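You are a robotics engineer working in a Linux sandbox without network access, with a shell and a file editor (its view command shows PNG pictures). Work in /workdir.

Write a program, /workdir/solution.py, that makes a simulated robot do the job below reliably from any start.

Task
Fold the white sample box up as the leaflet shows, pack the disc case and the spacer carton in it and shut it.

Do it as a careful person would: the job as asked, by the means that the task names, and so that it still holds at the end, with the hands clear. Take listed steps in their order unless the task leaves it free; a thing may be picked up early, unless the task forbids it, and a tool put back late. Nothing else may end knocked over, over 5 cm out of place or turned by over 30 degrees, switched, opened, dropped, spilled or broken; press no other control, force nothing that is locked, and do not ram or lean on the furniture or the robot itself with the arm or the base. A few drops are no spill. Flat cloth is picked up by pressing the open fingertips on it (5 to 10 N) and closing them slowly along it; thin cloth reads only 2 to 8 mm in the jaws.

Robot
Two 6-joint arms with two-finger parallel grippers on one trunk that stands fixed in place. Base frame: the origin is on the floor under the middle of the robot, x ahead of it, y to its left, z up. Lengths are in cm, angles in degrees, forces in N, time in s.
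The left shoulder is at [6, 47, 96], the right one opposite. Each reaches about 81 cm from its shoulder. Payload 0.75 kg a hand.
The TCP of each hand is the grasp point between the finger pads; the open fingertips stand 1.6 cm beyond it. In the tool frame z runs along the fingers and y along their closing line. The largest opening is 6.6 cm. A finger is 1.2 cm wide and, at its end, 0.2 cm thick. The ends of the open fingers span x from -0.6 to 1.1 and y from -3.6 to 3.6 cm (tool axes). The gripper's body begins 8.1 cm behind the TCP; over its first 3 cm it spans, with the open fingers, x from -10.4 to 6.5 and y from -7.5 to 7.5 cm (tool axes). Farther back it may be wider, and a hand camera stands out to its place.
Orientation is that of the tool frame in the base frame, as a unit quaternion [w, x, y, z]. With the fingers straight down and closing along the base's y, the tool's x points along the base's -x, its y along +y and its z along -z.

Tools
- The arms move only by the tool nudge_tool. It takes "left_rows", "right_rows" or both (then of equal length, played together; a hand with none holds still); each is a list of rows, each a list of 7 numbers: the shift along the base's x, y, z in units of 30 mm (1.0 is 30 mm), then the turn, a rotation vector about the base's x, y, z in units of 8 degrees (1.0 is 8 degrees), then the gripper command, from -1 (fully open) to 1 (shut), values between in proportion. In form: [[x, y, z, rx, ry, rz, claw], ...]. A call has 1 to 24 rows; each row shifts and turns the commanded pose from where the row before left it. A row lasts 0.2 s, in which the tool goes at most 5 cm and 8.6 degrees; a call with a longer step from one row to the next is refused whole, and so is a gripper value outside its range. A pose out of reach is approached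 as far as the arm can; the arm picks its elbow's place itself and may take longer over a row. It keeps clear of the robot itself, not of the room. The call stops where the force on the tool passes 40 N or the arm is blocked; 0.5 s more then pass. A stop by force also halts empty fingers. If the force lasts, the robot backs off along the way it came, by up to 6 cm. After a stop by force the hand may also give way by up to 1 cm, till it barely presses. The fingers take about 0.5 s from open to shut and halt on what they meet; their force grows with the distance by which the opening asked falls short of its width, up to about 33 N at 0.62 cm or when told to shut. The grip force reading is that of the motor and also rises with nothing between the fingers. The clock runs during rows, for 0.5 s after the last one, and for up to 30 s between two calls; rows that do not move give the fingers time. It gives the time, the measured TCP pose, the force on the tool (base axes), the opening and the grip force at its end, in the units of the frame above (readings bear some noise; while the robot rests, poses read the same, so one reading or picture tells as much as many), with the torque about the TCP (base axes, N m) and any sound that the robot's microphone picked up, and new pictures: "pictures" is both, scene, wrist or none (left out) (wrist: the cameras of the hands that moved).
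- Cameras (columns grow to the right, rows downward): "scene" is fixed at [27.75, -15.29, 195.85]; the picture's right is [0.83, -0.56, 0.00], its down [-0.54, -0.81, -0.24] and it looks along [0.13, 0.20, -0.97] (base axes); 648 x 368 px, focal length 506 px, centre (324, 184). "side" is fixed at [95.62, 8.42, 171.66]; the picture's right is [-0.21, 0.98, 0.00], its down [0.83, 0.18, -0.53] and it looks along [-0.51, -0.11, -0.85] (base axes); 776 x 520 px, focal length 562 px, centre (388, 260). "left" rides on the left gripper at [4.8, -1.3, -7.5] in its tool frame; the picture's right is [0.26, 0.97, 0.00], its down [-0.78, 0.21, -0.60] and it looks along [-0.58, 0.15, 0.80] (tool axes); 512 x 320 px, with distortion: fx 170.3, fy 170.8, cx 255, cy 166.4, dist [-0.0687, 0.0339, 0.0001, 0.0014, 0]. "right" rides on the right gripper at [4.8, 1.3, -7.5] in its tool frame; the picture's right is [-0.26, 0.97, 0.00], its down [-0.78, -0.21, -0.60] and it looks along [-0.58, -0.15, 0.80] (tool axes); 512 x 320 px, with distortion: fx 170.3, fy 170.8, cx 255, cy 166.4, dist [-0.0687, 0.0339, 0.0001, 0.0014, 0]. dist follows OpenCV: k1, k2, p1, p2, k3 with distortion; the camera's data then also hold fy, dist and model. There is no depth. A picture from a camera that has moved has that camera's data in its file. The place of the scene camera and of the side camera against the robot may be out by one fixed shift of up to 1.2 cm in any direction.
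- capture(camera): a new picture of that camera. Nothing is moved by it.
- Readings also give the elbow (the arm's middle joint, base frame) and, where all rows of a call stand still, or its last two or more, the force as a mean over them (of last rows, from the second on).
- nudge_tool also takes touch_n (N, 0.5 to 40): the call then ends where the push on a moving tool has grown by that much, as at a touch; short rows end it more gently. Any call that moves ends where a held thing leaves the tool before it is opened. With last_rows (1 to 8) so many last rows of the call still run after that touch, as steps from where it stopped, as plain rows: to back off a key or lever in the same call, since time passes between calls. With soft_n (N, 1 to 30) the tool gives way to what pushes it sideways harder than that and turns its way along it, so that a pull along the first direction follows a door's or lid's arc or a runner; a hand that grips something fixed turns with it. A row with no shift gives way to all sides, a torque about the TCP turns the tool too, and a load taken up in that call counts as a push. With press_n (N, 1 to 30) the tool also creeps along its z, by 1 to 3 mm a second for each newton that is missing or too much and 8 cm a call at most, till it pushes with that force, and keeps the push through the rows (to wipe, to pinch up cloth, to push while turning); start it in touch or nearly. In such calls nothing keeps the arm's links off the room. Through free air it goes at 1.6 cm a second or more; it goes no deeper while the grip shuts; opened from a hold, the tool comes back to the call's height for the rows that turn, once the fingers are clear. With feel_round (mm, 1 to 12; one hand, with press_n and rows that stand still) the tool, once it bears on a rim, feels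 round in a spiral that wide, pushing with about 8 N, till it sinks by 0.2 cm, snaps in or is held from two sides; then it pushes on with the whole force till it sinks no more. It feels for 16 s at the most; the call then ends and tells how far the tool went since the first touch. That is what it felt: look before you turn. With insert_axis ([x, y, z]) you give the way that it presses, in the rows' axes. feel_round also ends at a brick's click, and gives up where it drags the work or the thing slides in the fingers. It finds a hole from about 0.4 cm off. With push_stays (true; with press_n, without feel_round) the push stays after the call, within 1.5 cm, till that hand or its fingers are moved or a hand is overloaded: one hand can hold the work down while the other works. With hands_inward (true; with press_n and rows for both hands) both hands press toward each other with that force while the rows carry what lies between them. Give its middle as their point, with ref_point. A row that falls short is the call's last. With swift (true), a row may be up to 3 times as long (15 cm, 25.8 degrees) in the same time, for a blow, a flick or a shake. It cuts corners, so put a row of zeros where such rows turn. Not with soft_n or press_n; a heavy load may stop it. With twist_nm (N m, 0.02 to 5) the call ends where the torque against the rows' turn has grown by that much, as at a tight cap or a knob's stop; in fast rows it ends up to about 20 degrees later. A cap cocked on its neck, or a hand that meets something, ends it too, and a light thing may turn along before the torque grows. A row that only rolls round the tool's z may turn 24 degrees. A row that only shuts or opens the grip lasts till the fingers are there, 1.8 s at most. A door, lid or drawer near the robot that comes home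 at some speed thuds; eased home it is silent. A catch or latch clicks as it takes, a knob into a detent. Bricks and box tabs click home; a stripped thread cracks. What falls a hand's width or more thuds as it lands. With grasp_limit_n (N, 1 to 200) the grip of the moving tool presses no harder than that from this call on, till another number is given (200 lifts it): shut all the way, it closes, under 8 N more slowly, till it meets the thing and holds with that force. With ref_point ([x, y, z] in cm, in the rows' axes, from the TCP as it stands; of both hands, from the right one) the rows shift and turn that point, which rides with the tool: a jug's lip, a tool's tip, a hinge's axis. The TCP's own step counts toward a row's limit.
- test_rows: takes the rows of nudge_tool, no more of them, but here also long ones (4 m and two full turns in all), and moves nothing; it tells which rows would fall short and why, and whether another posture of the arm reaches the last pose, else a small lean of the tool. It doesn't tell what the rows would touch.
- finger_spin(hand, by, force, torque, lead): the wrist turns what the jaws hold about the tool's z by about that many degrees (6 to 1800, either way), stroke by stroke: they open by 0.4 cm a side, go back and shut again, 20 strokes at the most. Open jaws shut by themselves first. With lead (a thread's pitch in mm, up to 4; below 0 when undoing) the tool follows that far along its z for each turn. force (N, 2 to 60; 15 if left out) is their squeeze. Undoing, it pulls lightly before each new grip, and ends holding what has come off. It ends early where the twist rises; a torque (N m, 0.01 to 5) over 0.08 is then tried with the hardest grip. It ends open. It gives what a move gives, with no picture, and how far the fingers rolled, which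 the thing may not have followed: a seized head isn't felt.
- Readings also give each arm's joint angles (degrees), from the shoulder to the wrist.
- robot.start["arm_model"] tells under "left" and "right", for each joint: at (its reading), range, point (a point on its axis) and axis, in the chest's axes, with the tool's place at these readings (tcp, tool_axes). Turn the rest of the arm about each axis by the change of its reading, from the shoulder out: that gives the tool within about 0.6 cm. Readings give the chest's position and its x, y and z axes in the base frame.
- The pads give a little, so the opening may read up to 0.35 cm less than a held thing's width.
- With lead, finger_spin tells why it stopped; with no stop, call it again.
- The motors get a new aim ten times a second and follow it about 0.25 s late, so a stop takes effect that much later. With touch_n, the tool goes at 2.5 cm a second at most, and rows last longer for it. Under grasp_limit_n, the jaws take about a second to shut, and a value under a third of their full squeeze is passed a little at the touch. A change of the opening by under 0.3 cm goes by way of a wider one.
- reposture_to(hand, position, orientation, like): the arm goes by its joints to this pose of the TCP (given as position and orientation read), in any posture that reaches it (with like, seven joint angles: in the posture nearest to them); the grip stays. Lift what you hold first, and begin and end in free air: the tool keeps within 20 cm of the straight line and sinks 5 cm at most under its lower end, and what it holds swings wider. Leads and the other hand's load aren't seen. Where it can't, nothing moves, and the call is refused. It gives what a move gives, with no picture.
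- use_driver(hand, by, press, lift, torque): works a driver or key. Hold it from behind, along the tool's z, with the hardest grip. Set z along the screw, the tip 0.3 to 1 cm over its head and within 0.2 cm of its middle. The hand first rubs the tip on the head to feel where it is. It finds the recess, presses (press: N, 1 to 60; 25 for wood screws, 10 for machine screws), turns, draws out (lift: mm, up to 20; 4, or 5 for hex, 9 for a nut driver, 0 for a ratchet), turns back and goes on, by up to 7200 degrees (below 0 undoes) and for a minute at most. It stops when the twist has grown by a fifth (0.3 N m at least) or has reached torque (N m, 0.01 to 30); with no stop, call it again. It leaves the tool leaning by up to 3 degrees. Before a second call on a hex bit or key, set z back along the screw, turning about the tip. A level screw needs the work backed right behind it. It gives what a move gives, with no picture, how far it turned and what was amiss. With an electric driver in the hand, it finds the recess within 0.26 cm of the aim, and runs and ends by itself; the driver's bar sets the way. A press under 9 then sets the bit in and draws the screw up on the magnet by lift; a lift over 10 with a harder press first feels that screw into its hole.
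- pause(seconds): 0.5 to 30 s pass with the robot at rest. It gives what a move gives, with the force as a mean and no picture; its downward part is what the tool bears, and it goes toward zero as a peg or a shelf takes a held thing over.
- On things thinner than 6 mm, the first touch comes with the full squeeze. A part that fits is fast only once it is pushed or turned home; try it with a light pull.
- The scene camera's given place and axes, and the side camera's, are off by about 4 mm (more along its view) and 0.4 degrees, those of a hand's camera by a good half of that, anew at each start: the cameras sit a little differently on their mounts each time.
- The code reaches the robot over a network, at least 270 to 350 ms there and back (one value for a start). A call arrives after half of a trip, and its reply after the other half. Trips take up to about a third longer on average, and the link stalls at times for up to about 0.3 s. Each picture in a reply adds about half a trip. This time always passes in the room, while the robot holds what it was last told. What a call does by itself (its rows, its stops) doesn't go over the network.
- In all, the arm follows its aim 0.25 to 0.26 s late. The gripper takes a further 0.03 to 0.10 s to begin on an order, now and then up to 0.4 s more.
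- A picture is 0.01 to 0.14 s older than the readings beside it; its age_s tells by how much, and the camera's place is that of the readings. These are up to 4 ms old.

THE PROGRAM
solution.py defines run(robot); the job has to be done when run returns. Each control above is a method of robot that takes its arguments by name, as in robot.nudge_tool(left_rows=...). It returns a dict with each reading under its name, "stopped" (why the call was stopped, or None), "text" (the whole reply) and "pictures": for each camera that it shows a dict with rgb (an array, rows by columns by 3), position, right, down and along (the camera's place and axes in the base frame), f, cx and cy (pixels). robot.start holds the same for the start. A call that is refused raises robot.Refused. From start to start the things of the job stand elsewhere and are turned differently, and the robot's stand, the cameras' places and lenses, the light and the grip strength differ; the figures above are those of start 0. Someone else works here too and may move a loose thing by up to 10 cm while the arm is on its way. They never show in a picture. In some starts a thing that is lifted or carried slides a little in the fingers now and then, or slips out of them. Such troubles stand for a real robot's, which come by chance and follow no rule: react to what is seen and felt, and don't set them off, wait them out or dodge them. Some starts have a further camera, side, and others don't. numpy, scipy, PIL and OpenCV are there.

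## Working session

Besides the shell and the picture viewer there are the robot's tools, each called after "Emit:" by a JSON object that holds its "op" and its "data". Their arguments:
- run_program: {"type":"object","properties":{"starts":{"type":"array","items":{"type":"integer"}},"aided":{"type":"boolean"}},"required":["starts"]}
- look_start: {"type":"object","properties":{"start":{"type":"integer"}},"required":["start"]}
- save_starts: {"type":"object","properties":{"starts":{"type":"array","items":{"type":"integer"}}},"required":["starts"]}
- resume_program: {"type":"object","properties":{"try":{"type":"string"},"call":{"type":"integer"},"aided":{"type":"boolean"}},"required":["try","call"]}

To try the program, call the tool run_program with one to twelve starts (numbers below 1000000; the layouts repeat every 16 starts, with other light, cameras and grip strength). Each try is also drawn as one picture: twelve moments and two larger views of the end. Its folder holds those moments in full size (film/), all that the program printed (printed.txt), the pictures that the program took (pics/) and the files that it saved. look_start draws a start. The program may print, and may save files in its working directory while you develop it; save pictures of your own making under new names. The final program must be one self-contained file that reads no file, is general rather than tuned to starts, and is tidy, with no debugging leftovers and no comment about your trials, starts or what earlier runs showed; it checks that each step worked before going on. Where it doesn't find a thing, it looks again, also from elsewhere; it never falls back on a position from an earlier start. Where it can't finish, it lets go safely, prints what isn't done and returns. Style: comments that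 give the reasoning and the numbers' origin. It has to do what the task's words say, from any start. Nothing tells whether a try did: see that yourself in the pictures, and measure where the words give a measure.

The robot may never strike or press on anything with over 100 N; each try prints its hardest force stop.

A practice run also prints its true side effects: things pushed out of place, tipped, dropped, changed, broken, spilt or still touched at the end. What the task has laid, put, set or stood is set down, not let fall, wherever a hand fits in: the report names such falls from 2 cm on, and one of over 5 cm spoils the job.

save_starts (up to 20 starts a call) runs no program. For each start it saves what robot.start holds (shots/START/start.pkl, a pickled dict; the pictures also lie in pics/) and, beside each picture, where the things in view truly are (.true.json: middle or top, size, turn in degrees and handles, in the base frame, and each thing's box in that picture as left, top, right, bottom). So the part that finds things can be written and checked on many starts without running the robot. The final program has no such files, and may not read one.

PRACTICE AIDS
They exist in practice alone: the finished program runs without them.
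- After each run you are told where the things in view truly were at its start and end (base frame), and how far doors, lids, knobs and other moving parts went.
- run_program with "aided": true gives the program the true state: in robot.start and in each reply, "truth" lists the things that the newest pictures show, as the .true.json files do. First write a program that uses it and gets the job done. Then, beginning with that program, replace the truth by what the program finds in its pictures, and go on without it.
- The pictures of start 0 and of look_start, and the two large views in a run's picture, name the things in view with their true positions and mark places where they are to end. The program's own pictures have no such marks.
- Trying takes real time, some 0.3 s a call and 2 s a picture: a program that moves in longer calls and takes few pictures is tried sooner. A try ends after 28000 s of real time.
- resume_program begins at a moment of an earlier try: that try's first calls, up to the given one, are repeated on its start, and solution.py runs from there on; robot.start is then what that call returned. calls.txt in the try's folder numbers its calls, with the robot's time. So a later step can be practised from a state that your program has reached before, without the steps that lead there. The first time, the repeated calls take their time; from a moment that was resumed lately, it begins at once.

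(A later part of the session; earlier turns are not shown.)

```bash
cd /workdir; ls; wc -l src/*.py dev/*.py; cat src/a_base.py src/b_arm.py src/c_box.py
```

```text
dev
pics
runs
shots
solution.py
src
start0
    55 src/a_base.py
   138 src/b_arm.py
   125 src/c_box.py
   302 src/d_vision.py
    79 src/e_rig.py
   172 src/f_plan.py
   140 src/g_ways.py
   278 src/h_fold.py
    57 dev/ba.py
    36 dev/common.py
    77 dev/devlib.py
    22 dev/e.py
    37 dev/fake.py
    23 dev/fit.py
    22 dev/fit2.py
    13 dev/fit3.py
    11 dev/fit4.py
    21 dev/geom.py
     9 dev/head.py
    22 dev/kin.py
    74 dev/lib0.py
    12 dev/mont.py
    28 dev/probe.py
    61 dev/ratchet.py
    12 dev/rect.py
    17 dev/rect2.py
    34 dev/rock.py
    20 dev/t1.py
    50 dev/t2.py
     6 dev/t3.py
    15 dev/t4.py
    19 dev/t5.py
    63 dev/t6.py
     9 dev/t7.py
    15 dev/t8.py
    15 dev/tips.py
    68 dev/vis0.py
  2157 total
"""Folds the white sample box, packs the disc case and the spacer carton, and shuts the lid.

Units are cm, N and degrees, except for joint angles and filter states (radians).
"""
import cv2
import numpy as np
from scipy.ndimage import gaussian_filter1d, map_coordinates
from scipy.spatial.distance import cdist
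from scipy.spatial.transform import Rotation

EX, EY, EZ = np.eye(3)
HANDS = ("left", "right")


class Failed(Exception):
    """A step that could not be done; its text is printed at the end."""


def vec(*values):
    return np.array(values, float)


def unit(v):
    v = np.asarray(v, float)
    return v / np.linalg.norm(v)


def turn(rotvec):
    """Rotation matrix of a rotation vector in radians."""
    return cv2.Rodrigues(np.asarray(rotvec, float))[0]


def rot(axis, degrees):
    return turn(unit(axis) * np.radians(degrees))


def rotvec(matrix):
    return Rotation.from_matrix(matrix).as_rotvec()


def cross(a, b):
    """Like np.cross for arrays of 3-vectors, but several times faster on small ones."""
    return a[..., [1, 2, 0]] * b[..., [2, 0, 1]] - a[..., [2, 0, 1]] * b[..., [1, 2, 0]]


def frame(z, y):
    """Tool axes with the fingers along z and their closing line as near to y as may be."""
    z = unit(z)
    y = unit(np.asarray(y, float) - z * np.dot(y, z))
    return np.array([cross(y, z), y, z]).T


def wrap(degrees):
    return (degrees + 180) % 360 - 180


# ---------------------------------------------------------------- the arms

JOINTS = [0, 1, 3, 4, 5, 6]     # the third of the seven readings belongs to no joint
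TIP = vec(0.37, 0, 1.6)         # midway between the fingertips, from the TCP; x as the pictures show it
OPEN = 6.6
# Joint stiffness in N cm per radian, measured as motor torque over (aim - reading).
STIFFNESS = vec(8600, 26500, 22700, 2000, 10000, 1000)


class Arm:
    """Kinematics of one arm, and the aim that its motors were last given.

    A pose is that of the point midway between the fingertips. With all readings at zero the arm
    points straight up, and its joints turn about z, y, y, z, y, z.
    """

    def __init__(self, name, start):
        model = start["arm_model"][name]
        home, axes, points = (np.array(model[k], float)[JOINTS] for k in ("at", "axis", "point"))
        self.name = name
        self.sense = np.sign(axes[0, 2])            # the left arm is the mirror image of the right
        self.shoulder = points[1] + start["chest position"]
        self.upper = (points[2] - points[1]) @ rot(EZ, self.sense * home[0]) @ rot(EY, home[1]) * [1, 0, 1]
        self.forearm = np.linalg.norm(points[4] - points[2])
        self.hand = TIP + EZ * np.linalg.norm(model["tcp"] - points[4])
        self.limits = np.radians(model["range"])[JOINTS]
        self.error = np.zeros(6)     # true joint angles minus read ones, as the cameras tell
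        self.trim = np.zeros((2, 6))  # what the feed-forward has missed, going down and going up
        self.heading = np.zeros(6)   # per joint, -1..1: the side on which friction is being met
        self.came = np.zeros(6)      # the heading with which the last move ended
        self.opening = OPEN          # as asked
        self.load = np.zeros(3)      # force that the hand is asked to exert
        self.read(start)
        self.goal = self.q.copy()    # joint readings that the arm is meant to have
        self.aim = None              # unknown until the first absolute move

    def links(self, q):
        """Pose, and the direction of and a point on each joint's axis."""
        up = self.sense * EZ
        R, p = np.eye(3), self.shoulder
        axes, points = np.empty((6, 3)), np.empty((6, 3))
        for i, (axis, link) in enumerate(((up, 0), (EY, self.upper), (EY, EZ * self.forearm), (up, 0), (EY, 0),
                                          (up, self.hand))):
            axes[i], points[i] = R @ axis, p
            R = R @ turn(axis * q[i])
            p = p + R @ (link * np.ones(3))
        return p, R, axes, points

    def fk(self, q):
        p, R, axes, points = self.links(q)
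        return p, R, np.vstack([cross(axes, p - points).T, axes.T])

    def ik(self, p, R):
        """Joint angles for one pose or an array of them, elbow up and wrist pitched forward.

        Also the elbow's place, and by how much the arm could reach farther (below 0: too far).
        """
        x, y, z = np.moveaxis(p - R @ self.hand - self.shoulder, -1, 0)
        out, upper, slant = np.hypot(x, y), np.linalg.norm(self.upper), np.arctan2(self.upper[0], self.upper[2])
        cosine = np.clip((out ** 2 + z ** 2 - upper ** 2 - self.forearm ** 2) / (2 * upper * self.forearm), -1, 1)
        waist, bend = np.arctan2(y, x), np.arccos(cosine)
        lift = np.arctan2(out, z) - np.arctan2(self.forearm * np.sin(bend), upper + self.forearm * cosine)

        def heading(pitch):
            return np.stack([np.cos(waist) * np.sin(pitch), np.sin(waist) * np.sin(pitch), np.cos(pitch)], -1)

        ahead, under = heading(lift + bend), heading(lift + bend + np.pi / 2)
        M = np.stack([under, cross(ahead, under), ahead], -2) @ R
        roll, spin = np.arctan2(M[..., 1, 2], M[..., 0, 2]), np.arctan2(M[..., 2, 1], -M[..., 2, 0])
        q = np.stack([waist * self.sense, lift - slant, bend + slant, roll * self.sense,
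                      np.arccos(np.clip(M[..., 2, 2], -1, 1)), spin * self.sense], -1)
        return q, self.shoulder + upper * heading(lift), upper + self.forearm - np.hypot(out, z)

    def read(self, reply):
        """The joint readings are rounded to 0.1 degree (1 mm); the pose readings are finer."""
        w, x, y, z = reply[self.name + "_orientation"]
        R = Rotation.from_quat([x, y, z, w]).as_matrix()
        p = np.array(reply[self.name + "_position"]) + R @ TIP
        q = np.radians(reply[self.name + "_joint angles"])[JOINTS]
        p1, R1, J = self.fk(q)
        weight = vec(1, 1, 1, 10, 10, 10)
        J = J * weight[:, None]
        self.q = q + np.linalg.solve(J.T @ J + np.eye(6), J.T @ (np.r_[p - p1, rotvec(R @ R1.T)] * weight))
        self.gap = reply[self.name + "_opening"]
        self.force = np.array(reply[self.name + "_force"], float)

    def pose(self):
        """Where the fingertips truly are, as far as is known."""
        return self.fk(self.q + self.error)[:2]

    def target(self):
        return self.fk(self.goal + self.error)[:2]

    def slack(self, q):
        """Sag and friction of each joint, as the angle by which the aim has to lead.

        Fitted to free moves; the shoulder's share grows with the lever of the hand's weight.
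        """
        p, R, axes, points = self.links(q)
        lever = cross(axes[1], p - 13.6 * R[:, 2] - points[1])[2] / 50
        sag = vec(0, 0.47 + 1.73 * lever, -0.35, 0, 0, 0)
        friction = vec(0.12, 0.17 + 0.76 * abs(lever), 0.5, 0.25, 0.3, 0.25)
        return np.radians(sag), np.radians(friction)

    @staticmethod
    def sides(heading):
        return np.array([1 - heading, 1 + heading]) / 2

    def aim_for(self, q, load):
        sag, friction = self.slack(q)
        push = self.fk(q)[2][:3].T @ load / STIFFNESS
        return self.fk(q + sag + friction * self.heading + push + (self.trim * self.sides(self.heading)).sum(0))[:2]

    def learn(self):
        """After a move in free air: adjusts the feed-forward by what the arm has missed."""
        miss = self.goal - self.q
        self.trim = np.clip(self.trim + 0.7 * miss * self.sides(self.came) * np.abs(self.came), -0.02, 0.02)

    def rows_to(self, q, opening, load):
        """Rows (mostly one) that lead the aim to where the arm comes to rest at readings q."""
        self.heading = np.clip(self.heading + (q - self.goal) / np.radians(0.08), -1, 1)
        self.goal, self.opening, self.load = q, opening, load
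        (p0, R0), (p1, R1) = self.aim, self.aim_for(q, load)
        self.aim = p1, R1
        shift = (p1 - R1 @ TIP) - (p0 - R0 @ TIP)
        spin = np.degrees(rotvec(R1 @ R0.T))
        n = int(max(np.linalg.norm(shift) / 4.9, np.linalg.norm(spin) / 8.5)) + 1
        claw = float(np.clip(1 - 2 * opening / OPEN, -1, 1))
        return [[*map(float, shift / 3 / n), *map(float, spin / 8 / n), claw]] * n

    def rows_to_rest(self):
        """A joint whose aim stays at the edge of its friction creeps on by 1 mm a second. So
        the aim waits one row for the arm to arrive and then returns to the middle."""
        rows = self.rows_to(self.goal, self.opening, self.load)
        self.came, self.heading = self.heading, np.zeros(6)
        return rows + self.rows_to(self.goal, self.opening, self.load)


# ---------------------------------------------------------------- the box

CARD = 0.3      # thickness of the board; every hinge lies in its middle
TABLE = 74.0


def make_panels():
    """The blank lying flat: name -> (parent, point on the hinge, outward direction, outline).

    The box frame has its origin on the table under the floor's middle, y toward the lid and x
    toward the right side. The sizes were measured in close pictures of the blank.
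    """
    def both(half):
        return half + [(-x, y) for x, y in half[::-1]]

    panels = {
        "floor": (None, (0, 0), (0, 0), both([(9.15, -9.15), (9.15, 9.15)])),
        "front": ("floor", (0, -9.15), (0, -1), both([(9.25, -14.24), (9.25, -9.15)])),
        "top": ("front", (0, -14.24), (0, -1), both([(8.89, -14.93), (8.89, -14.24)])),
        "inner": ("top", (0, -14.93), (0, -1), both([(3.2, -19.87), (3.2, -20.16), (6.85, -20.16), (6.85, -19.87),
                                                     (8.61, -19.87), (8.89, -14.93)])),
        "back": ("floor", (0, 9.15), (0, 1), both([(9.2, 9.15), (9.2, 14.27)])),
        "lid": ("back", (0, 14.27), (0, 1), both([(8.68, 14.27), (8.68, 31.52)])),
        "tuck": ("lid", (0, 31.52), (0, 1), both([(8.24, 31.52), (7.05, 35.83)])),
    }
    for name, s in (("right", 1), ("left", -1)):
        def mirrored(outline, t=1):
            return [(s * x, t * y) for x, y in outline][::s * t]

        panels[name + " side"] = ("floor", (s * 9.15, 0), (s, 0),
                                  mirrored([(9.15, -8.8), (14.26, -8.8), (14.26, 8.8), (9.15, 8.8)]))
        for end, t, tip in (("front", -1, 14.83), ("back", 1, 14.67)):
            panels[f"{name} {end} ear"] = (name + " side", (s * 11.7, t * 8.8), (0, t), mirrored(
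                [(9.5, 8.8), (14.07, 8.8), (14.07, tip - 2), (13.07, tip), (9.5, tip)], t))
        panels[name + " wing"] = ("lid", (s * 8.68, 23), (s, 0), mirrored(
            [(8.68, 14.8), (9.94, 15.22), (11.12, 16.33), (12.07, 17.75), (13.0, 19.59), (13.0, 29.21), (8.68, 30.93)]))
    return {name: (parent, vec(*hinge, CARD / 2), vec(*out, 0), np.array(outline, float))
            for name, (parent, hinge, out, outline) in panels.items()}


PANELS = make_panels()
NAMES = list(PANELS)
HINGES = NAMES[1:]


def fold(angles):
    """For each panel, the rotation and shift from flat coordinates to the box frame."""
    placed = {"floor": (np.eye(3), np.zeros(3))}
    for name in HINGES:
        parent, hinge, out, _ = PANELS[name]
        R0, t0 = placed[parent]
        R = R0 @ rot(cross(out, EZ), angles.get(name, 0))
        placed[name] = R, R0 @ hinge + t0 - R @ hinge
    return placed


def chain(name):
    """The hinges between a panel and the floor."""
    return [] if name == "floor" else [name] + chain(PANELS[name][0])


def make_marks(spacing=0.45):
    """Points along what a picture shows of the box: the cut edges, and dark lines on the inner
    face. Each has its panel, its place on the flat blank, its normal, and for a line the hinge
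    that has to lie flat for it to show (floor: none)."""
    lines = []
    for name, (parent, hinge, out, outline) in PANELS.items():
        joints = [PANELS[n] for n in HINGES if n == name or PANELS[n][0] == name]
        for a, b in zip(outline, np.roll(outline, -1, 0)):
            creased = [max(abs((e - at[:2]) @ way[:2]) for e in (a, b)) < 0.02 for _, at, way, _ in joints]
            if not any(creased):
                lines.append((name, a, b, None))
            elif name not in ("top", "inner") and abs((a - hinge[:2]) @ out[:2]) < 0.02 and parent:
                lines.append((name, a + 0.05 * (b - a), b + 0.05 * (a - b), name))
    lines += [("floor", vec(s * 3.4, -8.5), vec(s * 6.7, -8.5), "floor") for s in (1, -1)]     # the slots
    rows = []
    for name, a, b, crease in lines:
        length = np.linalg.norm(b - a)
        n = int(length / spacing / (2 if crease in HINGES else 1)) * (length > 1.2)
        rows += [(NAMES.index(name), NAMES.index(crease) if crease else -1, *(a + (b - a) * (k + 0.5) / n), CARD / 2,
                  (b - a)[1] / length, (a - b)[0] / length, 0) for k in range(n)]
    rows = np.array(rows)
    return rows[:, 0].astype(int), rows[:, 1].astype(int), rows[:, 2:5], rows[:, 5:8]


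MARK_PANEL, MARK_CREASE, MARK_POINT, MARK_NORMAL = make_marks()


def marks(placed):
    """Where the marks are when the panels are so placed, and the axes of each mark's panel."""
    R, t = (np.array([placed[name][i] for name in NAMES])[MARK_PANEL] for i in (0, 1))
    return np.einsum("nij,nj->ni", R, MARK_POINT) + t, R


def standing(angles):
    """Points on the edges that stand clear of the table, in the box frame."""
    points = marks(fold(angles))[0]
    return points[points[:, 2] > 1]


def inside(outline, xy):
    """Which of the points lie in the polygon."""
    a, b = outline, np.roll(outline, -1, 0)
    x, y = xy[:, :1], xy[:, 1:2]
    spans = (a[:, 1] > y) != (b[:, 1] > y)
    at = a[:, 0] + (y - a[:, 1]) * (b[:, 0] - a[:, 0]) / (b[:, 1] - a[:, 1] + 1e-12)
    return (spans & (x < at)).sum(1) % 2 == 1


def first_hit(placed, eye, points):
    """For rays from eye through points: the nearest panel met (-1: none) and how far along."""
    hit, reach = np.full(len(points), -1), np.full(len(points), np.inf)
    for index, name in enumerate(NAMES):
        R, t = placed[name]
        e, d = (eye - t) @ R, (points - eye) @ R
        outline = PANELS[name][3]
        for face in (0, CARD):
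            s = (face - e[2]) / (d[:, 2] + 1e-12)
            xy = e[:2] + s[:, None] * d[:, :2]
            near = np.flatnonzero((s > 0) & (s < reach) & (xy > outline.min(0)).all(1) & (xy < outline.max(0)).all(1))
            near = near[inside(outline, xy[near])]
            hit[near], reach[near] = index, s[near]
    return hit, reach
```

```bash
cd /workdir; cat src/e_rig.py src/f_plan.py src/g_ways.py
```

```text
# ---------------------------------------------------------------- moving

class Rig:
    """Both arms, the cameras and the tracker."""

    def __init__(self, robot):
        self.robot = robot
        self.arms = {hand: Arm(hand, robot.start) for hand in HANDS}
        self.tracker = Tracker(self.arms)
        self.reply = robot.start

    def take(self, reply):
        self.reply = reply
        for hand, arm in self.arms.items():
            arm.read(reply)
            self.tracker.age(hand)

    def swing(self, hand, q):
        """Goes by the joints to readings q. This also makes the aim known again."""
        arm = self.arms[hand]
        arm.heading = np.sign(q - arm.q)
        arm.goal, arm.load = q, np.zeros(3)
        arm.aim = p, R = arm.aim_for(q, arm.load)
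        x, y, z, w = Rotation.from_matrix(R).as_quat().tolist()
        self.take(self.robot.reposture_to(hand=hand, position=(p - R @ TIP).tolist(), orientation=[w, x, y, z],
                                          like=np.insert(np.degrees(q), 2, 0).tolist()))

    def rows(self, hand, way, step=2.0):
        """Rows along waypoints (place, axes, opening, load); None keeps a value as it is."""
        arm, rows = self.arms[hand], []
        for point in way:
            now = (*arm.target(), arm.opening, arm.load)
            p, R, opening, load = (b if a is None else a for a, b in zip([*point] + [None] * 4, now))
            spin = rotvec(R @ now[1].T)
            n = int(max(np.linalg.norm(p - now[0]) / step, np.degrees(np.linalg.norm(spin)) / min(7, 3.5 * step))) + 1
            for s in np.arange(1, n + 1) / n:
                q, _, spare = arm.ik(now[0] + s * (p - now[0]), turn(s * spin) @ now[1])
                q = arm.goal + (q - arm.error - arm.goal + np.pi) % (2 * np.pi) - np.pi
                if spare < 0:
                    raise Failed("a pose is out of the %s arm's reach" % hand)
                rows += arm.rows_to(q, now[2] + s * (opening - now[2]), now[3] + s * (load - now[3]))
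        return rows + arm.rows_to_rest()

    def play(self, rows, **options):
        """Plays rows for one or both hands; the shorter list is filled with standing rows."""
        n = max(len(r) for r in rows.values())
        rows = {hand: r + [[0] * 6 + r[-1][6:]] * (n - len(r)) for hand, r in rows.items()}
        for i in range(0, n, 24):
            self.take(self.robot.nudge_tool(**{hand + "_rows": r[i:i + 24] for hand, r in rows.items()}, **options))
            if self.reply["stopped"]:
                for hand in rows:
                    self.arms[hand].aim = None
                raise Failed("the arm was stopped: " + self.reply["stopped"])

    def move(self, hand, *way, step=2.0, **options):
        self.play({hand: self.rows(hand, way, step)}, **options)

    def settle(self, hand, p=None, R=None, within=0.13):
        """Brings a hand in free air to rest at its target."""
        arm = self.arms[hand]
        p0, R0 = arm.target()
        p, R = p0 if p is None else p, R0 if R is None else R
        if np.linalg.norm(p - p0) > 0.02 or np.linalg.norm(R - R0) > 0.002:
            self.move(hand, (p, R))
        for _ in range(3):
            if np.linalg.norm(arm.pose()[0] - p) < within:
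                break
            arm.learn()
            arm.goal = arm.q.copy()
            self.move(hand, (p, R))

    def look(self, camera):
        view = View(camera, self.robot.capture(camera=camera)["pictures"][camera])
        if camera in HANDS and self.arms[camera].gap > OPEN - 0.05 and not self.arms[camera].load.any():
            self.tracker.find_fingers(view)
        self.fit = self.tracker.update(view)
        return view


# ---------------------------------------------------------------- planning

# The gripper as balls: centre (tool axes, from the point between the fingertips) and radius.
BODY = np.array([(0, 4.9, -12, 2.8), (0, -4.9, -12, 2.8), (0, 0, -12.5, 3.2), (-8.3, 0, -12.9, 3.2),
                 (-4, 0, -14, 3), (4.4, 0, -9.8, 2.3), (0, 0, -17, 3.5), (0, 0, -22, 4)])
FINGERS = np.array([(0, s * 0.6 * r, z, r) for s in (1, -1) for z, r in ((-0.7, 0.6), (-3, 1.2), (-6.5, 1.9))])
RADII = np.r_[FINGERS[:, 3], BODY[:, 3], 3.5, 3.5, 3.5, 4.5]      # the last four: forearm and elbow
IS_BODY = slice(len(FINGERS), len(FINGERS) + len(BODY))
DOWN = frame(-EZ, EY)


def hand_balls(p, R, gap):
    """Centres of the balls of fingers and gripper, for one pose or an array of them."""
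    apart = np.r_[np.sign(FINGERS[:, 1]), np.zeros(len(BODY))][:, None] * EY / 2
    local = np.vstack([FINGERS, BODY])[:, :3] + apart * np.asarray(gap)[..., None, None]
    return p[..., None, :] + local @ np.swapaxes(R, -1, -2)


def arm_balls(hand, elbow):
    wrist = hand[..., -1:, :]
    return np.concatenate([hand, wrist + (elbow[..., None, :] - wrist) * vec(0.25, 0.5, 0.75, 1)[:, None]], -2)


def between(a, b):
    """The least clearance between two arms, each given as the centres of its balls."""
    distance = np.linalg.norm(a[..., :, None, :] - b[..., None, :, :], axis=-1)
    return (distance - RADII[:, None] - RADII).min((-1, -2))


class Solid:
    """A convex obstacle, as the planes (normal, offset) that bound it in its own frame."""

    def __init__(self, planes, centre=np.zeros(3), axes=np.eye(3)):
        planes = np.array(planes, float)
        planes /= np.linalg.norm(planes[:, :3], axis=1)[:, None]
        self.normals = planes[:, :3] @ axes.T
        self.offsets = planes[:, 3] + self.normals @ centre

    @classmethod
    def block(cls, size, centre, axes=np.eye(3)):
        return cls([(*(s * e), half) for e, half in zip(np.eye(3), vec(*size) / 2) for s in (1, -1)], centre, axes)

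    def distance(self, points):
        return (points @ self.normals.T - self.offsets).max(-1)


# The robot's own platform, which carries the arms, and the column under it.
TRUNK = {"platform": Solid.block((60, 140, 8), vec(-10, 0, 88)), "column": Solid.block((22, 22, 84), vec(0, 0, 42))}


class Role:
    """The ways in which one hand could do its part of a step.

    Each way is a cost, its settings, and the poses (place, axes, opening) that it passes in the
    box frame. Ways on which the gripper would meet the table or a standing panel are dropped.
    """

    def __init__(self, ways, angles):
        p, R, gap = (np.array([[pose[i] for pose in poses] for _, _, poses in ways]) for i in range(3))
        balls, walls = hand_balls(p, R, gap), standing(angles)[::2]
        body, radii = balls[:, :, IS_BODY], RADII[IS_BODY]
        keep = np.flatnonzero((body[..., 2] - radii).min((1, 2)) > 0.6)
        keep = [i for i in keep if not len(walls) or (cdist(body[i].reshape(-1, 3), walls).min(1)
                                                      .reshape(-1, len(radii)) > radii + 0.3).all()]
        self.p, self.R, self.balls = p[keep], R[keep], balls[keep]
        self.cost = np.array([ways[i][0] for i in keep], float)
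        self.settings = [ways[i][1] for i in keep]


class Planner(Rig):
    """Chooses hands and postures, and takes the hands there without meeting anything."""

    def __init__(self, robot):
        super().__init__(robot)
        self.solids = dict(TRUNK)
        self.table = None       # the part of its top that has been seen, as a Solid

    def clearance(self, balls, radii=RADII, ignore=()):
        return np.min([(solid.distance(balls) - radii).min(-1) for name, solid in self.solids.items() if name not in ignore], 0)

    def options(self, hand, role, box, least, ignore):
        """The ways that this hand can take with the box at that place: index, cost and balls."""
        arm, (B, c) = self.arms[hand], box
        q, elbow, reach = arm.ik(role.p @ B.T + c, B @ role.R)
        q = q - arm.error
        low = np.maximum(arm.limits[:, 0] + 0.12, [-9, -9, -9, -9, 0.3, -9])    # a straight wrist is singular
        # What is to spare, in cm; a radian at a joint counts as 12.
        spare = np.minimum(reach - 0.7, 12 * np.minimum(q - low, arm.limits[:, 1] - 0.12 - q).min(-1)).min(-1)
        index = np.flatnonzero((spare > least) & (np.abs(np.diff(q, axis=1)).max((1, 2), initial=0) < 2))
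        balls = arm_balls(role.balls[index] @ B.T + c, elbow[index])
        spare = np.minimum(spare[index], self.clearance(balls, ignore=ignore).min(-1, initial=99) - 0.8)
        # A finger that presses on the blank needs the table under it.
        over = -self.table.distance(balls[:, :, [0, 3]]).min(-1)
        spare = np.minimum(spare, np.where(role.p[index, :, 2] < 0.5, over, 99).min(-1, initial=99))
        cost = role.cost[index] + 3 * np.exp(-spare / 2) + 0.2 * np.abs(q[index, :, 3]).mean(1)
        order = [i for i in np.argsort(cost) if spare[i] > least]
        return index[order], cost[order], balls[order]

    def plan(self, roles, box=None, least=0.0, ignore=()):
        """The cheapest (hand, settings) for each of one or two roles, or None. The second of two
        hands keeps still at its last pose while the first one works."""
        box, found = box or self.tracker.box(), []
        for hands in (HANDS, HANDS[::-1]):
            index, cost, balls = self.options(hands[0], roles[0], box, least, ignore)
            if len(index) and len(roles) == 1:
                found.append((cost[0], [(hands[0], roles[0].settings[index[0]])]))
            elif len(index):
                index2, cost2, balls2 = self.options(hands[1], roles[1], box, least, ignore)
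                for i in range(min(len(index), 12) if len(index2) else 0):
                    apart = between(balls[i, None, ::2], balls2[:60, -1:]).min(1)
                    total = np.where(apart > 2, cost[i] + cost2[:60] + 3 * np.exp(1 - apart / 2), np.inf)
                    j = total.argmin()
                    if total[j] < np.inf:
                        found.append((total[j], [(hands[0], roles[0].settings[index[i]]), (hands[1], roles[1].settings[index2[j]])]))
        return min(found, key=lambda f: f[0])[1] if found else None

    def world(self, p=None, R=None, opening=None, load=None):
        """A waypoint given in the box frame, in the base frame."""
        B, c = self.tracker.box()
        return (None if p is None else c + B @ p, None if R is None else B @ R, opening, None if load is None else B @ load)

    def local(self, hand):
        B, c = self.tracker.box()
        p, R = self.arms[hand].pose()
        return (p - c) @ B, B.T @ R

    def go(self, hand, *way, **options):
        self.move(hand, *(self.world(*point) for point in way), **options)

    def balls(self, hand, q):
        arm = self.arms[hand]
        p, R, _, points = arm.links(q + arm.error)
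        return arm_balls(hand_balls(p, R, arm.gap), points[2])

    def travel(self, hand, p, R, opening=None, margin=0.0):
        """Goes to a pose by the joints, with shoulder and elbow drawn up as far as is needed to
        pass everything. margin is room for what the hand holds."""
        arm, other = self.arms[hand], HANDS[hand == "left"]
        goal, _, reach = arm.ik(p, R)
        if reach < 0:
            raise Failed("a pose is out of the %s arm's reach" % hand)
        goal, first = goal - arm.error, arm.q if arm.aim is None else arm.goal
        B, c = self.tracker.box()
        walls, partner = standing(self.tracker.angles()) @ B.T + c, self.balls(other, self.arms[other].q)
        radii, routes = RADII + margin * (np.arange(len(RADII)) < len(FINGERS)), []
        for lift, tuck in ((0, 0), (0.12, 0), (0.25, 0), (0.45, 0.2), (0.7, 0.4), (0.5, 0.7), (1, 0.8), (1.2, 0.4)):
            bump = vec(0, -lift, tuck, 0, 0, 0)
            corners = [first, first + bump, goal + bump, goal]
            route = np.vstack([np.linspace(a, b, int(np.abs(b - a).max() / 0.09) + 2)[1:]
                               for a, b in zip(corners, corners[1:]) if np.abs(b - a).max() > 0] or [goal])
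            balls = np.array([self.balls(hand, q) for q in [first, *route]])
            room = np.min([self.clearance(balls, radii), between(balls, partner) - 1, (balls[..., 2] - radii).min(1) - TABLE - 1.5,
                           [(cdist(b, walls).min(1, initial=99) - radii).min() for b in balls]], 0)
            legal = (route > arm.limits[:, 0]).all() and (route < arm.limits[:, 1]).all()
            lack = max(0, min(room[0] - 0.2, room[-1] - 0.2, 2.5) - room.min())
            routes.append((lack + 9 * (not legal), len(routes), route))
            if legal and not lack:
                break
        if arm.aim is None:
            self.swing(hand, arm.q)
        opening = arm.opening if opening is None else opening
        rows = [row for q in min(routes)[2] for row in arm.rows_to(q, opening, np.zeros(3))]
        self.play({hand: rows + arm.rows_to_rest()})

    def park(self, *hands):
        """High beside its own shoulder, a hand is out of the cameras' and the other hand's way."""
        for hand in hands:
            arm = self.arms[hand]
            p = arm.shoulder + vec(21, -8 * np.sign(arm.shoulder[1]), 9)
            if np.linalg.norm(arm.pose()[0] - p) > 3:
                self.travel(hand, p, DOWN, OPEN)

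# ---------------------------------------------------------------- the hands' poses at the box

SIDES = ("left side", "right side")
EARS = tuple(f"{side} {end} ear" for end in ("back", "front") for side in ("left", "right"))
LID_FLAPS = ("tuck", "left wing", "right wing")
HOVER = 7.0
# For each kind of flap: its depth, where along its hinge it has that depth, and how far inside
# the hinge the planted fingertip stands (for the inner wall: on the narrow top of the wall).
EDGES = {"side": (5.11, np.arange(-7, 7.1, 1.75), 1.05), "inner": (4.94, (-2.2, 0, 2.2), 0.4),
         "wing": (4.32, np.arange(20.5, 28.6, 2), 1.2), "tuck": (4.31, np.arange(-6, 6.1, 2), 1.2)}


def edge_of(flap):
    return EDGES[flap.split()[-1]]


def straddle(flap, settings, inset, tilt, gap, lift=0.0):
    """The pose with one fingertip planted inset inside a flap's hinge, and the other one a gap
    away toward the flap, raised by the angle tilt."""
    along, lean, flip = settings
    _, hinge, out, _ = PANELS[flap]
    axis = cross(out, EZ)
    planted = hinge * (1 - np.abs(axis)) + along * np.abs(axis) - inset * out + (CARD / 2 + lift) * EZ
    R = rot(axis, tilt) @ rot(out, lean) @ frame(-EZ, flip * out)
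    corner = 0.48 * R[:, 0] * -np.sign(R[2, 0]) if lean else 0      # a leaning tip stands on its corner
    return planted + flip * R[:, 1] * gap / 2 - corner, R, gap


def straddle_role(flap, angles):
    _, spots, inset = edge_of(flap)
    stations = (inset, 0, OPEN, HOVER), (inset, 0, OPEN), (inset, 20, 6), (inset, 40, 5), (4, 0, OPEN), (4, 25, 3)
    return Role([(0.1 * abs(along - np.mean(spots)) + 0.2 * abs(lean), s, [straddle(flap, s, *at) for at in stations])
                 for along in spots for lean in (0, -8, 8) for flip in (1, -1) for s in [(along, lean, flip)]], angles)


def pinch_role(flaps, angles):
    """The fingers on both faces of an upright flap, 2.2 cm down from its edge."""
    ways = []
    for flap in flaps:
        (depth, spots, _), (_, hinge, out, _), (M, t) = edge_of(flap), PANELS[flap], fold(angles)[flap]
        axis = np.abs(cross(out, EZ))
        for along in spots[::2]:
            p = M @ (hinge * (1 - axis) + along * axis + (depth - 2.2) * out) + t
            for lean in (0, -15, 15, -30, 30):
                for flip in (1, -1):
                    R = M @ rot(EZ, lean) @ frame(-out, flip * EZ)
                    ways.append((abs(lean) / 20 + np.linalg.norm(p) / 8, (flap, p, R), [(p + 5 * EZ, R, 3), (p, R, 3)]))
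    return Role(ways, angles)


def hold_role(spots, gap, angles):
    """Both fingertips pressed on the blank at one of the spots (x, y, cost)."""
    ways = []
    for x, y, cost in spots:
        for yaw in range(0, 360, 30):
            for lean in (0, -18, 18, -33, 33):
                R = rot(EZ, yaw) @ rot(EY, lean) @ DOWN
                p = vec(x, y, CARD + 0.48 * abs(R[2, 0]))
                fingers = hand_balls(p, R, gap)[:len(FINGERS)]
                if (cdist(fingers, standing(angles)).min(1, initial=9) > FINGERS[:, 3] + 0.5).all():
                    ways.append((cost + abs(lean) / 30, (p, R, gap), [(p + HOVER * EZ, R, gap), (p, R, gap)]))
    return Role(ways, angles)


def against(point, normal, R, top):
    """The pose in which the shut fingers, tips near point, just touch a panel through that point
    from the side that its normal points to. The panel ends at the height top."""
    corners = np.array([(x, y, 0) for x in (-0.48, 0.48) for y in (-0.24, 0.24)]) @ R.T
    flanks = np.array([(x, y, -1) for x in (-0.35, 0.22) for y in (-0.39, 0.39)]) @ R.T
    rims = corners + flanks * ((top - point[2] - corners[:, 2]) / flanks[:, 2]).clip(0)[:, None]
    return point - normal * (np.vstack([corners, rims]) @ normal).min(), R, 0.0


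def ear_pose(ear, R, side, angle, lift=0.0):
    """The shut fingers on the outer face of an ear that is folded by angle."""
    M, t = fold({PANELS[ear][0]: side, ear: angle})[ear]
    _, hinge, out, _ = PANELS[ear]
    point, top = (M @ vec(np.sign(hinge[0]) * x, hinge[1] + 3.7 * out[1], 0) + t for x in (12.5, 14.07))
    p, R, gap = against(point, -M[:, 2], R, top[2])
    return p + lift * EZ, R, gap


def ear_role(ear, angles):
    ways = []
    for lean, toward in [(0, 0)] + [(lean, toward) for lean in (15, 28) for toward in range(0, 360, 45)]:
        for yaw in range(0, 360, 60):
            R = rot(rot(EZ, toward) @ EX, lean) @ rot(EZ, yaw) @ DOWN
            stations = (-15, 4), (-15, 0), (45, 0), (90, 0), (150, 0), (70, 4)
            ways.append((lean / 12, R, [ear_pose(ear, R, 90, *at) for at in stations]))
    return Role(ways, angles)


def front_pose(settings, u, z, tilt, gap):
    """The outer fingertip u in front of the front wall's hinge at the height z, with the hand
    leaning outward by tilt, so that the inner fingertip is the higher one."""
    along, lean, flip = settings
    R = rot(EX, tilt) @ rot(EY, lean) @ frame(-EZ, flip * EY)
    return vec(along, -9.15 - u, z + 0.48 * abs(R[2, 0])) + flip * R[:, 1] * gap / 2, R, gap


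def front_lift(settings, angle):
    """The outer finger as a ramp under the front wall, which stands at angle."""
    radius = np.interp(angle, (0, 40), (5.2, 4.1))
    c, s = np.cos(np.radians(angle)), np.sin(np.radians(angle))
    return front_pose(settings, radius * c + CARD / 2 * s, radius * s + 0.15, 32, OPEN)


def front_roll(settings, angle):
    """The outer fingertip on the upright front wall, and the inner one on the inner wall, 3 cm
    from its hinge, when that wall has been rolled over by angle (180: home)."""
    c, s = np.cos(np.radians(angle)), np.sin(np.radians(angle))
    u, z = -0.69 - 3 * s + CARD / 2 * c, 5.24 + 3 * c + CARD / 2 * s
    tilt = np.radians(np.interp(angle, (70, 90, 130), (32, 22, 0)))
    gap = (CARD / 2 - u) / np.cos(tilt)
    return front_pose(settings, CARD / 2, z - gap * np.sin(tilt), np.degrees(tilt), gap)


def front_role(angles):
    return Role([(0.5 * abs(along) + abs(lean) / 8, s, [front_pose(s, 7, HOVER, 32, OPEN), front_pose(s, 7, 0.2, 32, OPEN),
                  front_lift(s, 45), front_lift(s, 90), front_roll(s, 120), front_roll(s, 180), front_pose(s, 1, HOVER, 0, 3)])
                 for along in (-2, 0, 2) for lean in (0, -10, 10, -20, 20) for flip in (1, -1) for s in [(along, lean, flip)]], angles)


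def make_roles():
    """For each step, in the leaflet's order, what it asks of one hand or of two."""
    angles, roles = dict.fromkeys(SIDES, 90), {}
    for side in SIDES:
        roles[side] = [straddle_role(side, {**angles, side: 0})]
    for ear in EARS:
        far = -np.sign(PANELS[ear][1][1])
        roles[ear] = [ear_role(ear, angles), hold_role([(x, far * y, y > 9) for x in (-3.5, 0, 3.5) for y in (2, 5, 11.5)], 5.0, angles)]
        angles[ear] = 85
    roles["inner"] = [straddle_role("inner", angles)]
    roles["front"] = [front_role(angles), hold_role([(x, y, abs(y - 3.5)) for x in (-2, 0, 2) for y in (2.5, 4, 5.5)], 2.0, angles)]
    angles.update(front=90, top=90, inner=90)
    for flap in LID_FLAPS:
        roles[flap] = [straddle_role(flap, angles)]
        angles[flap] = 95
    return roles
```

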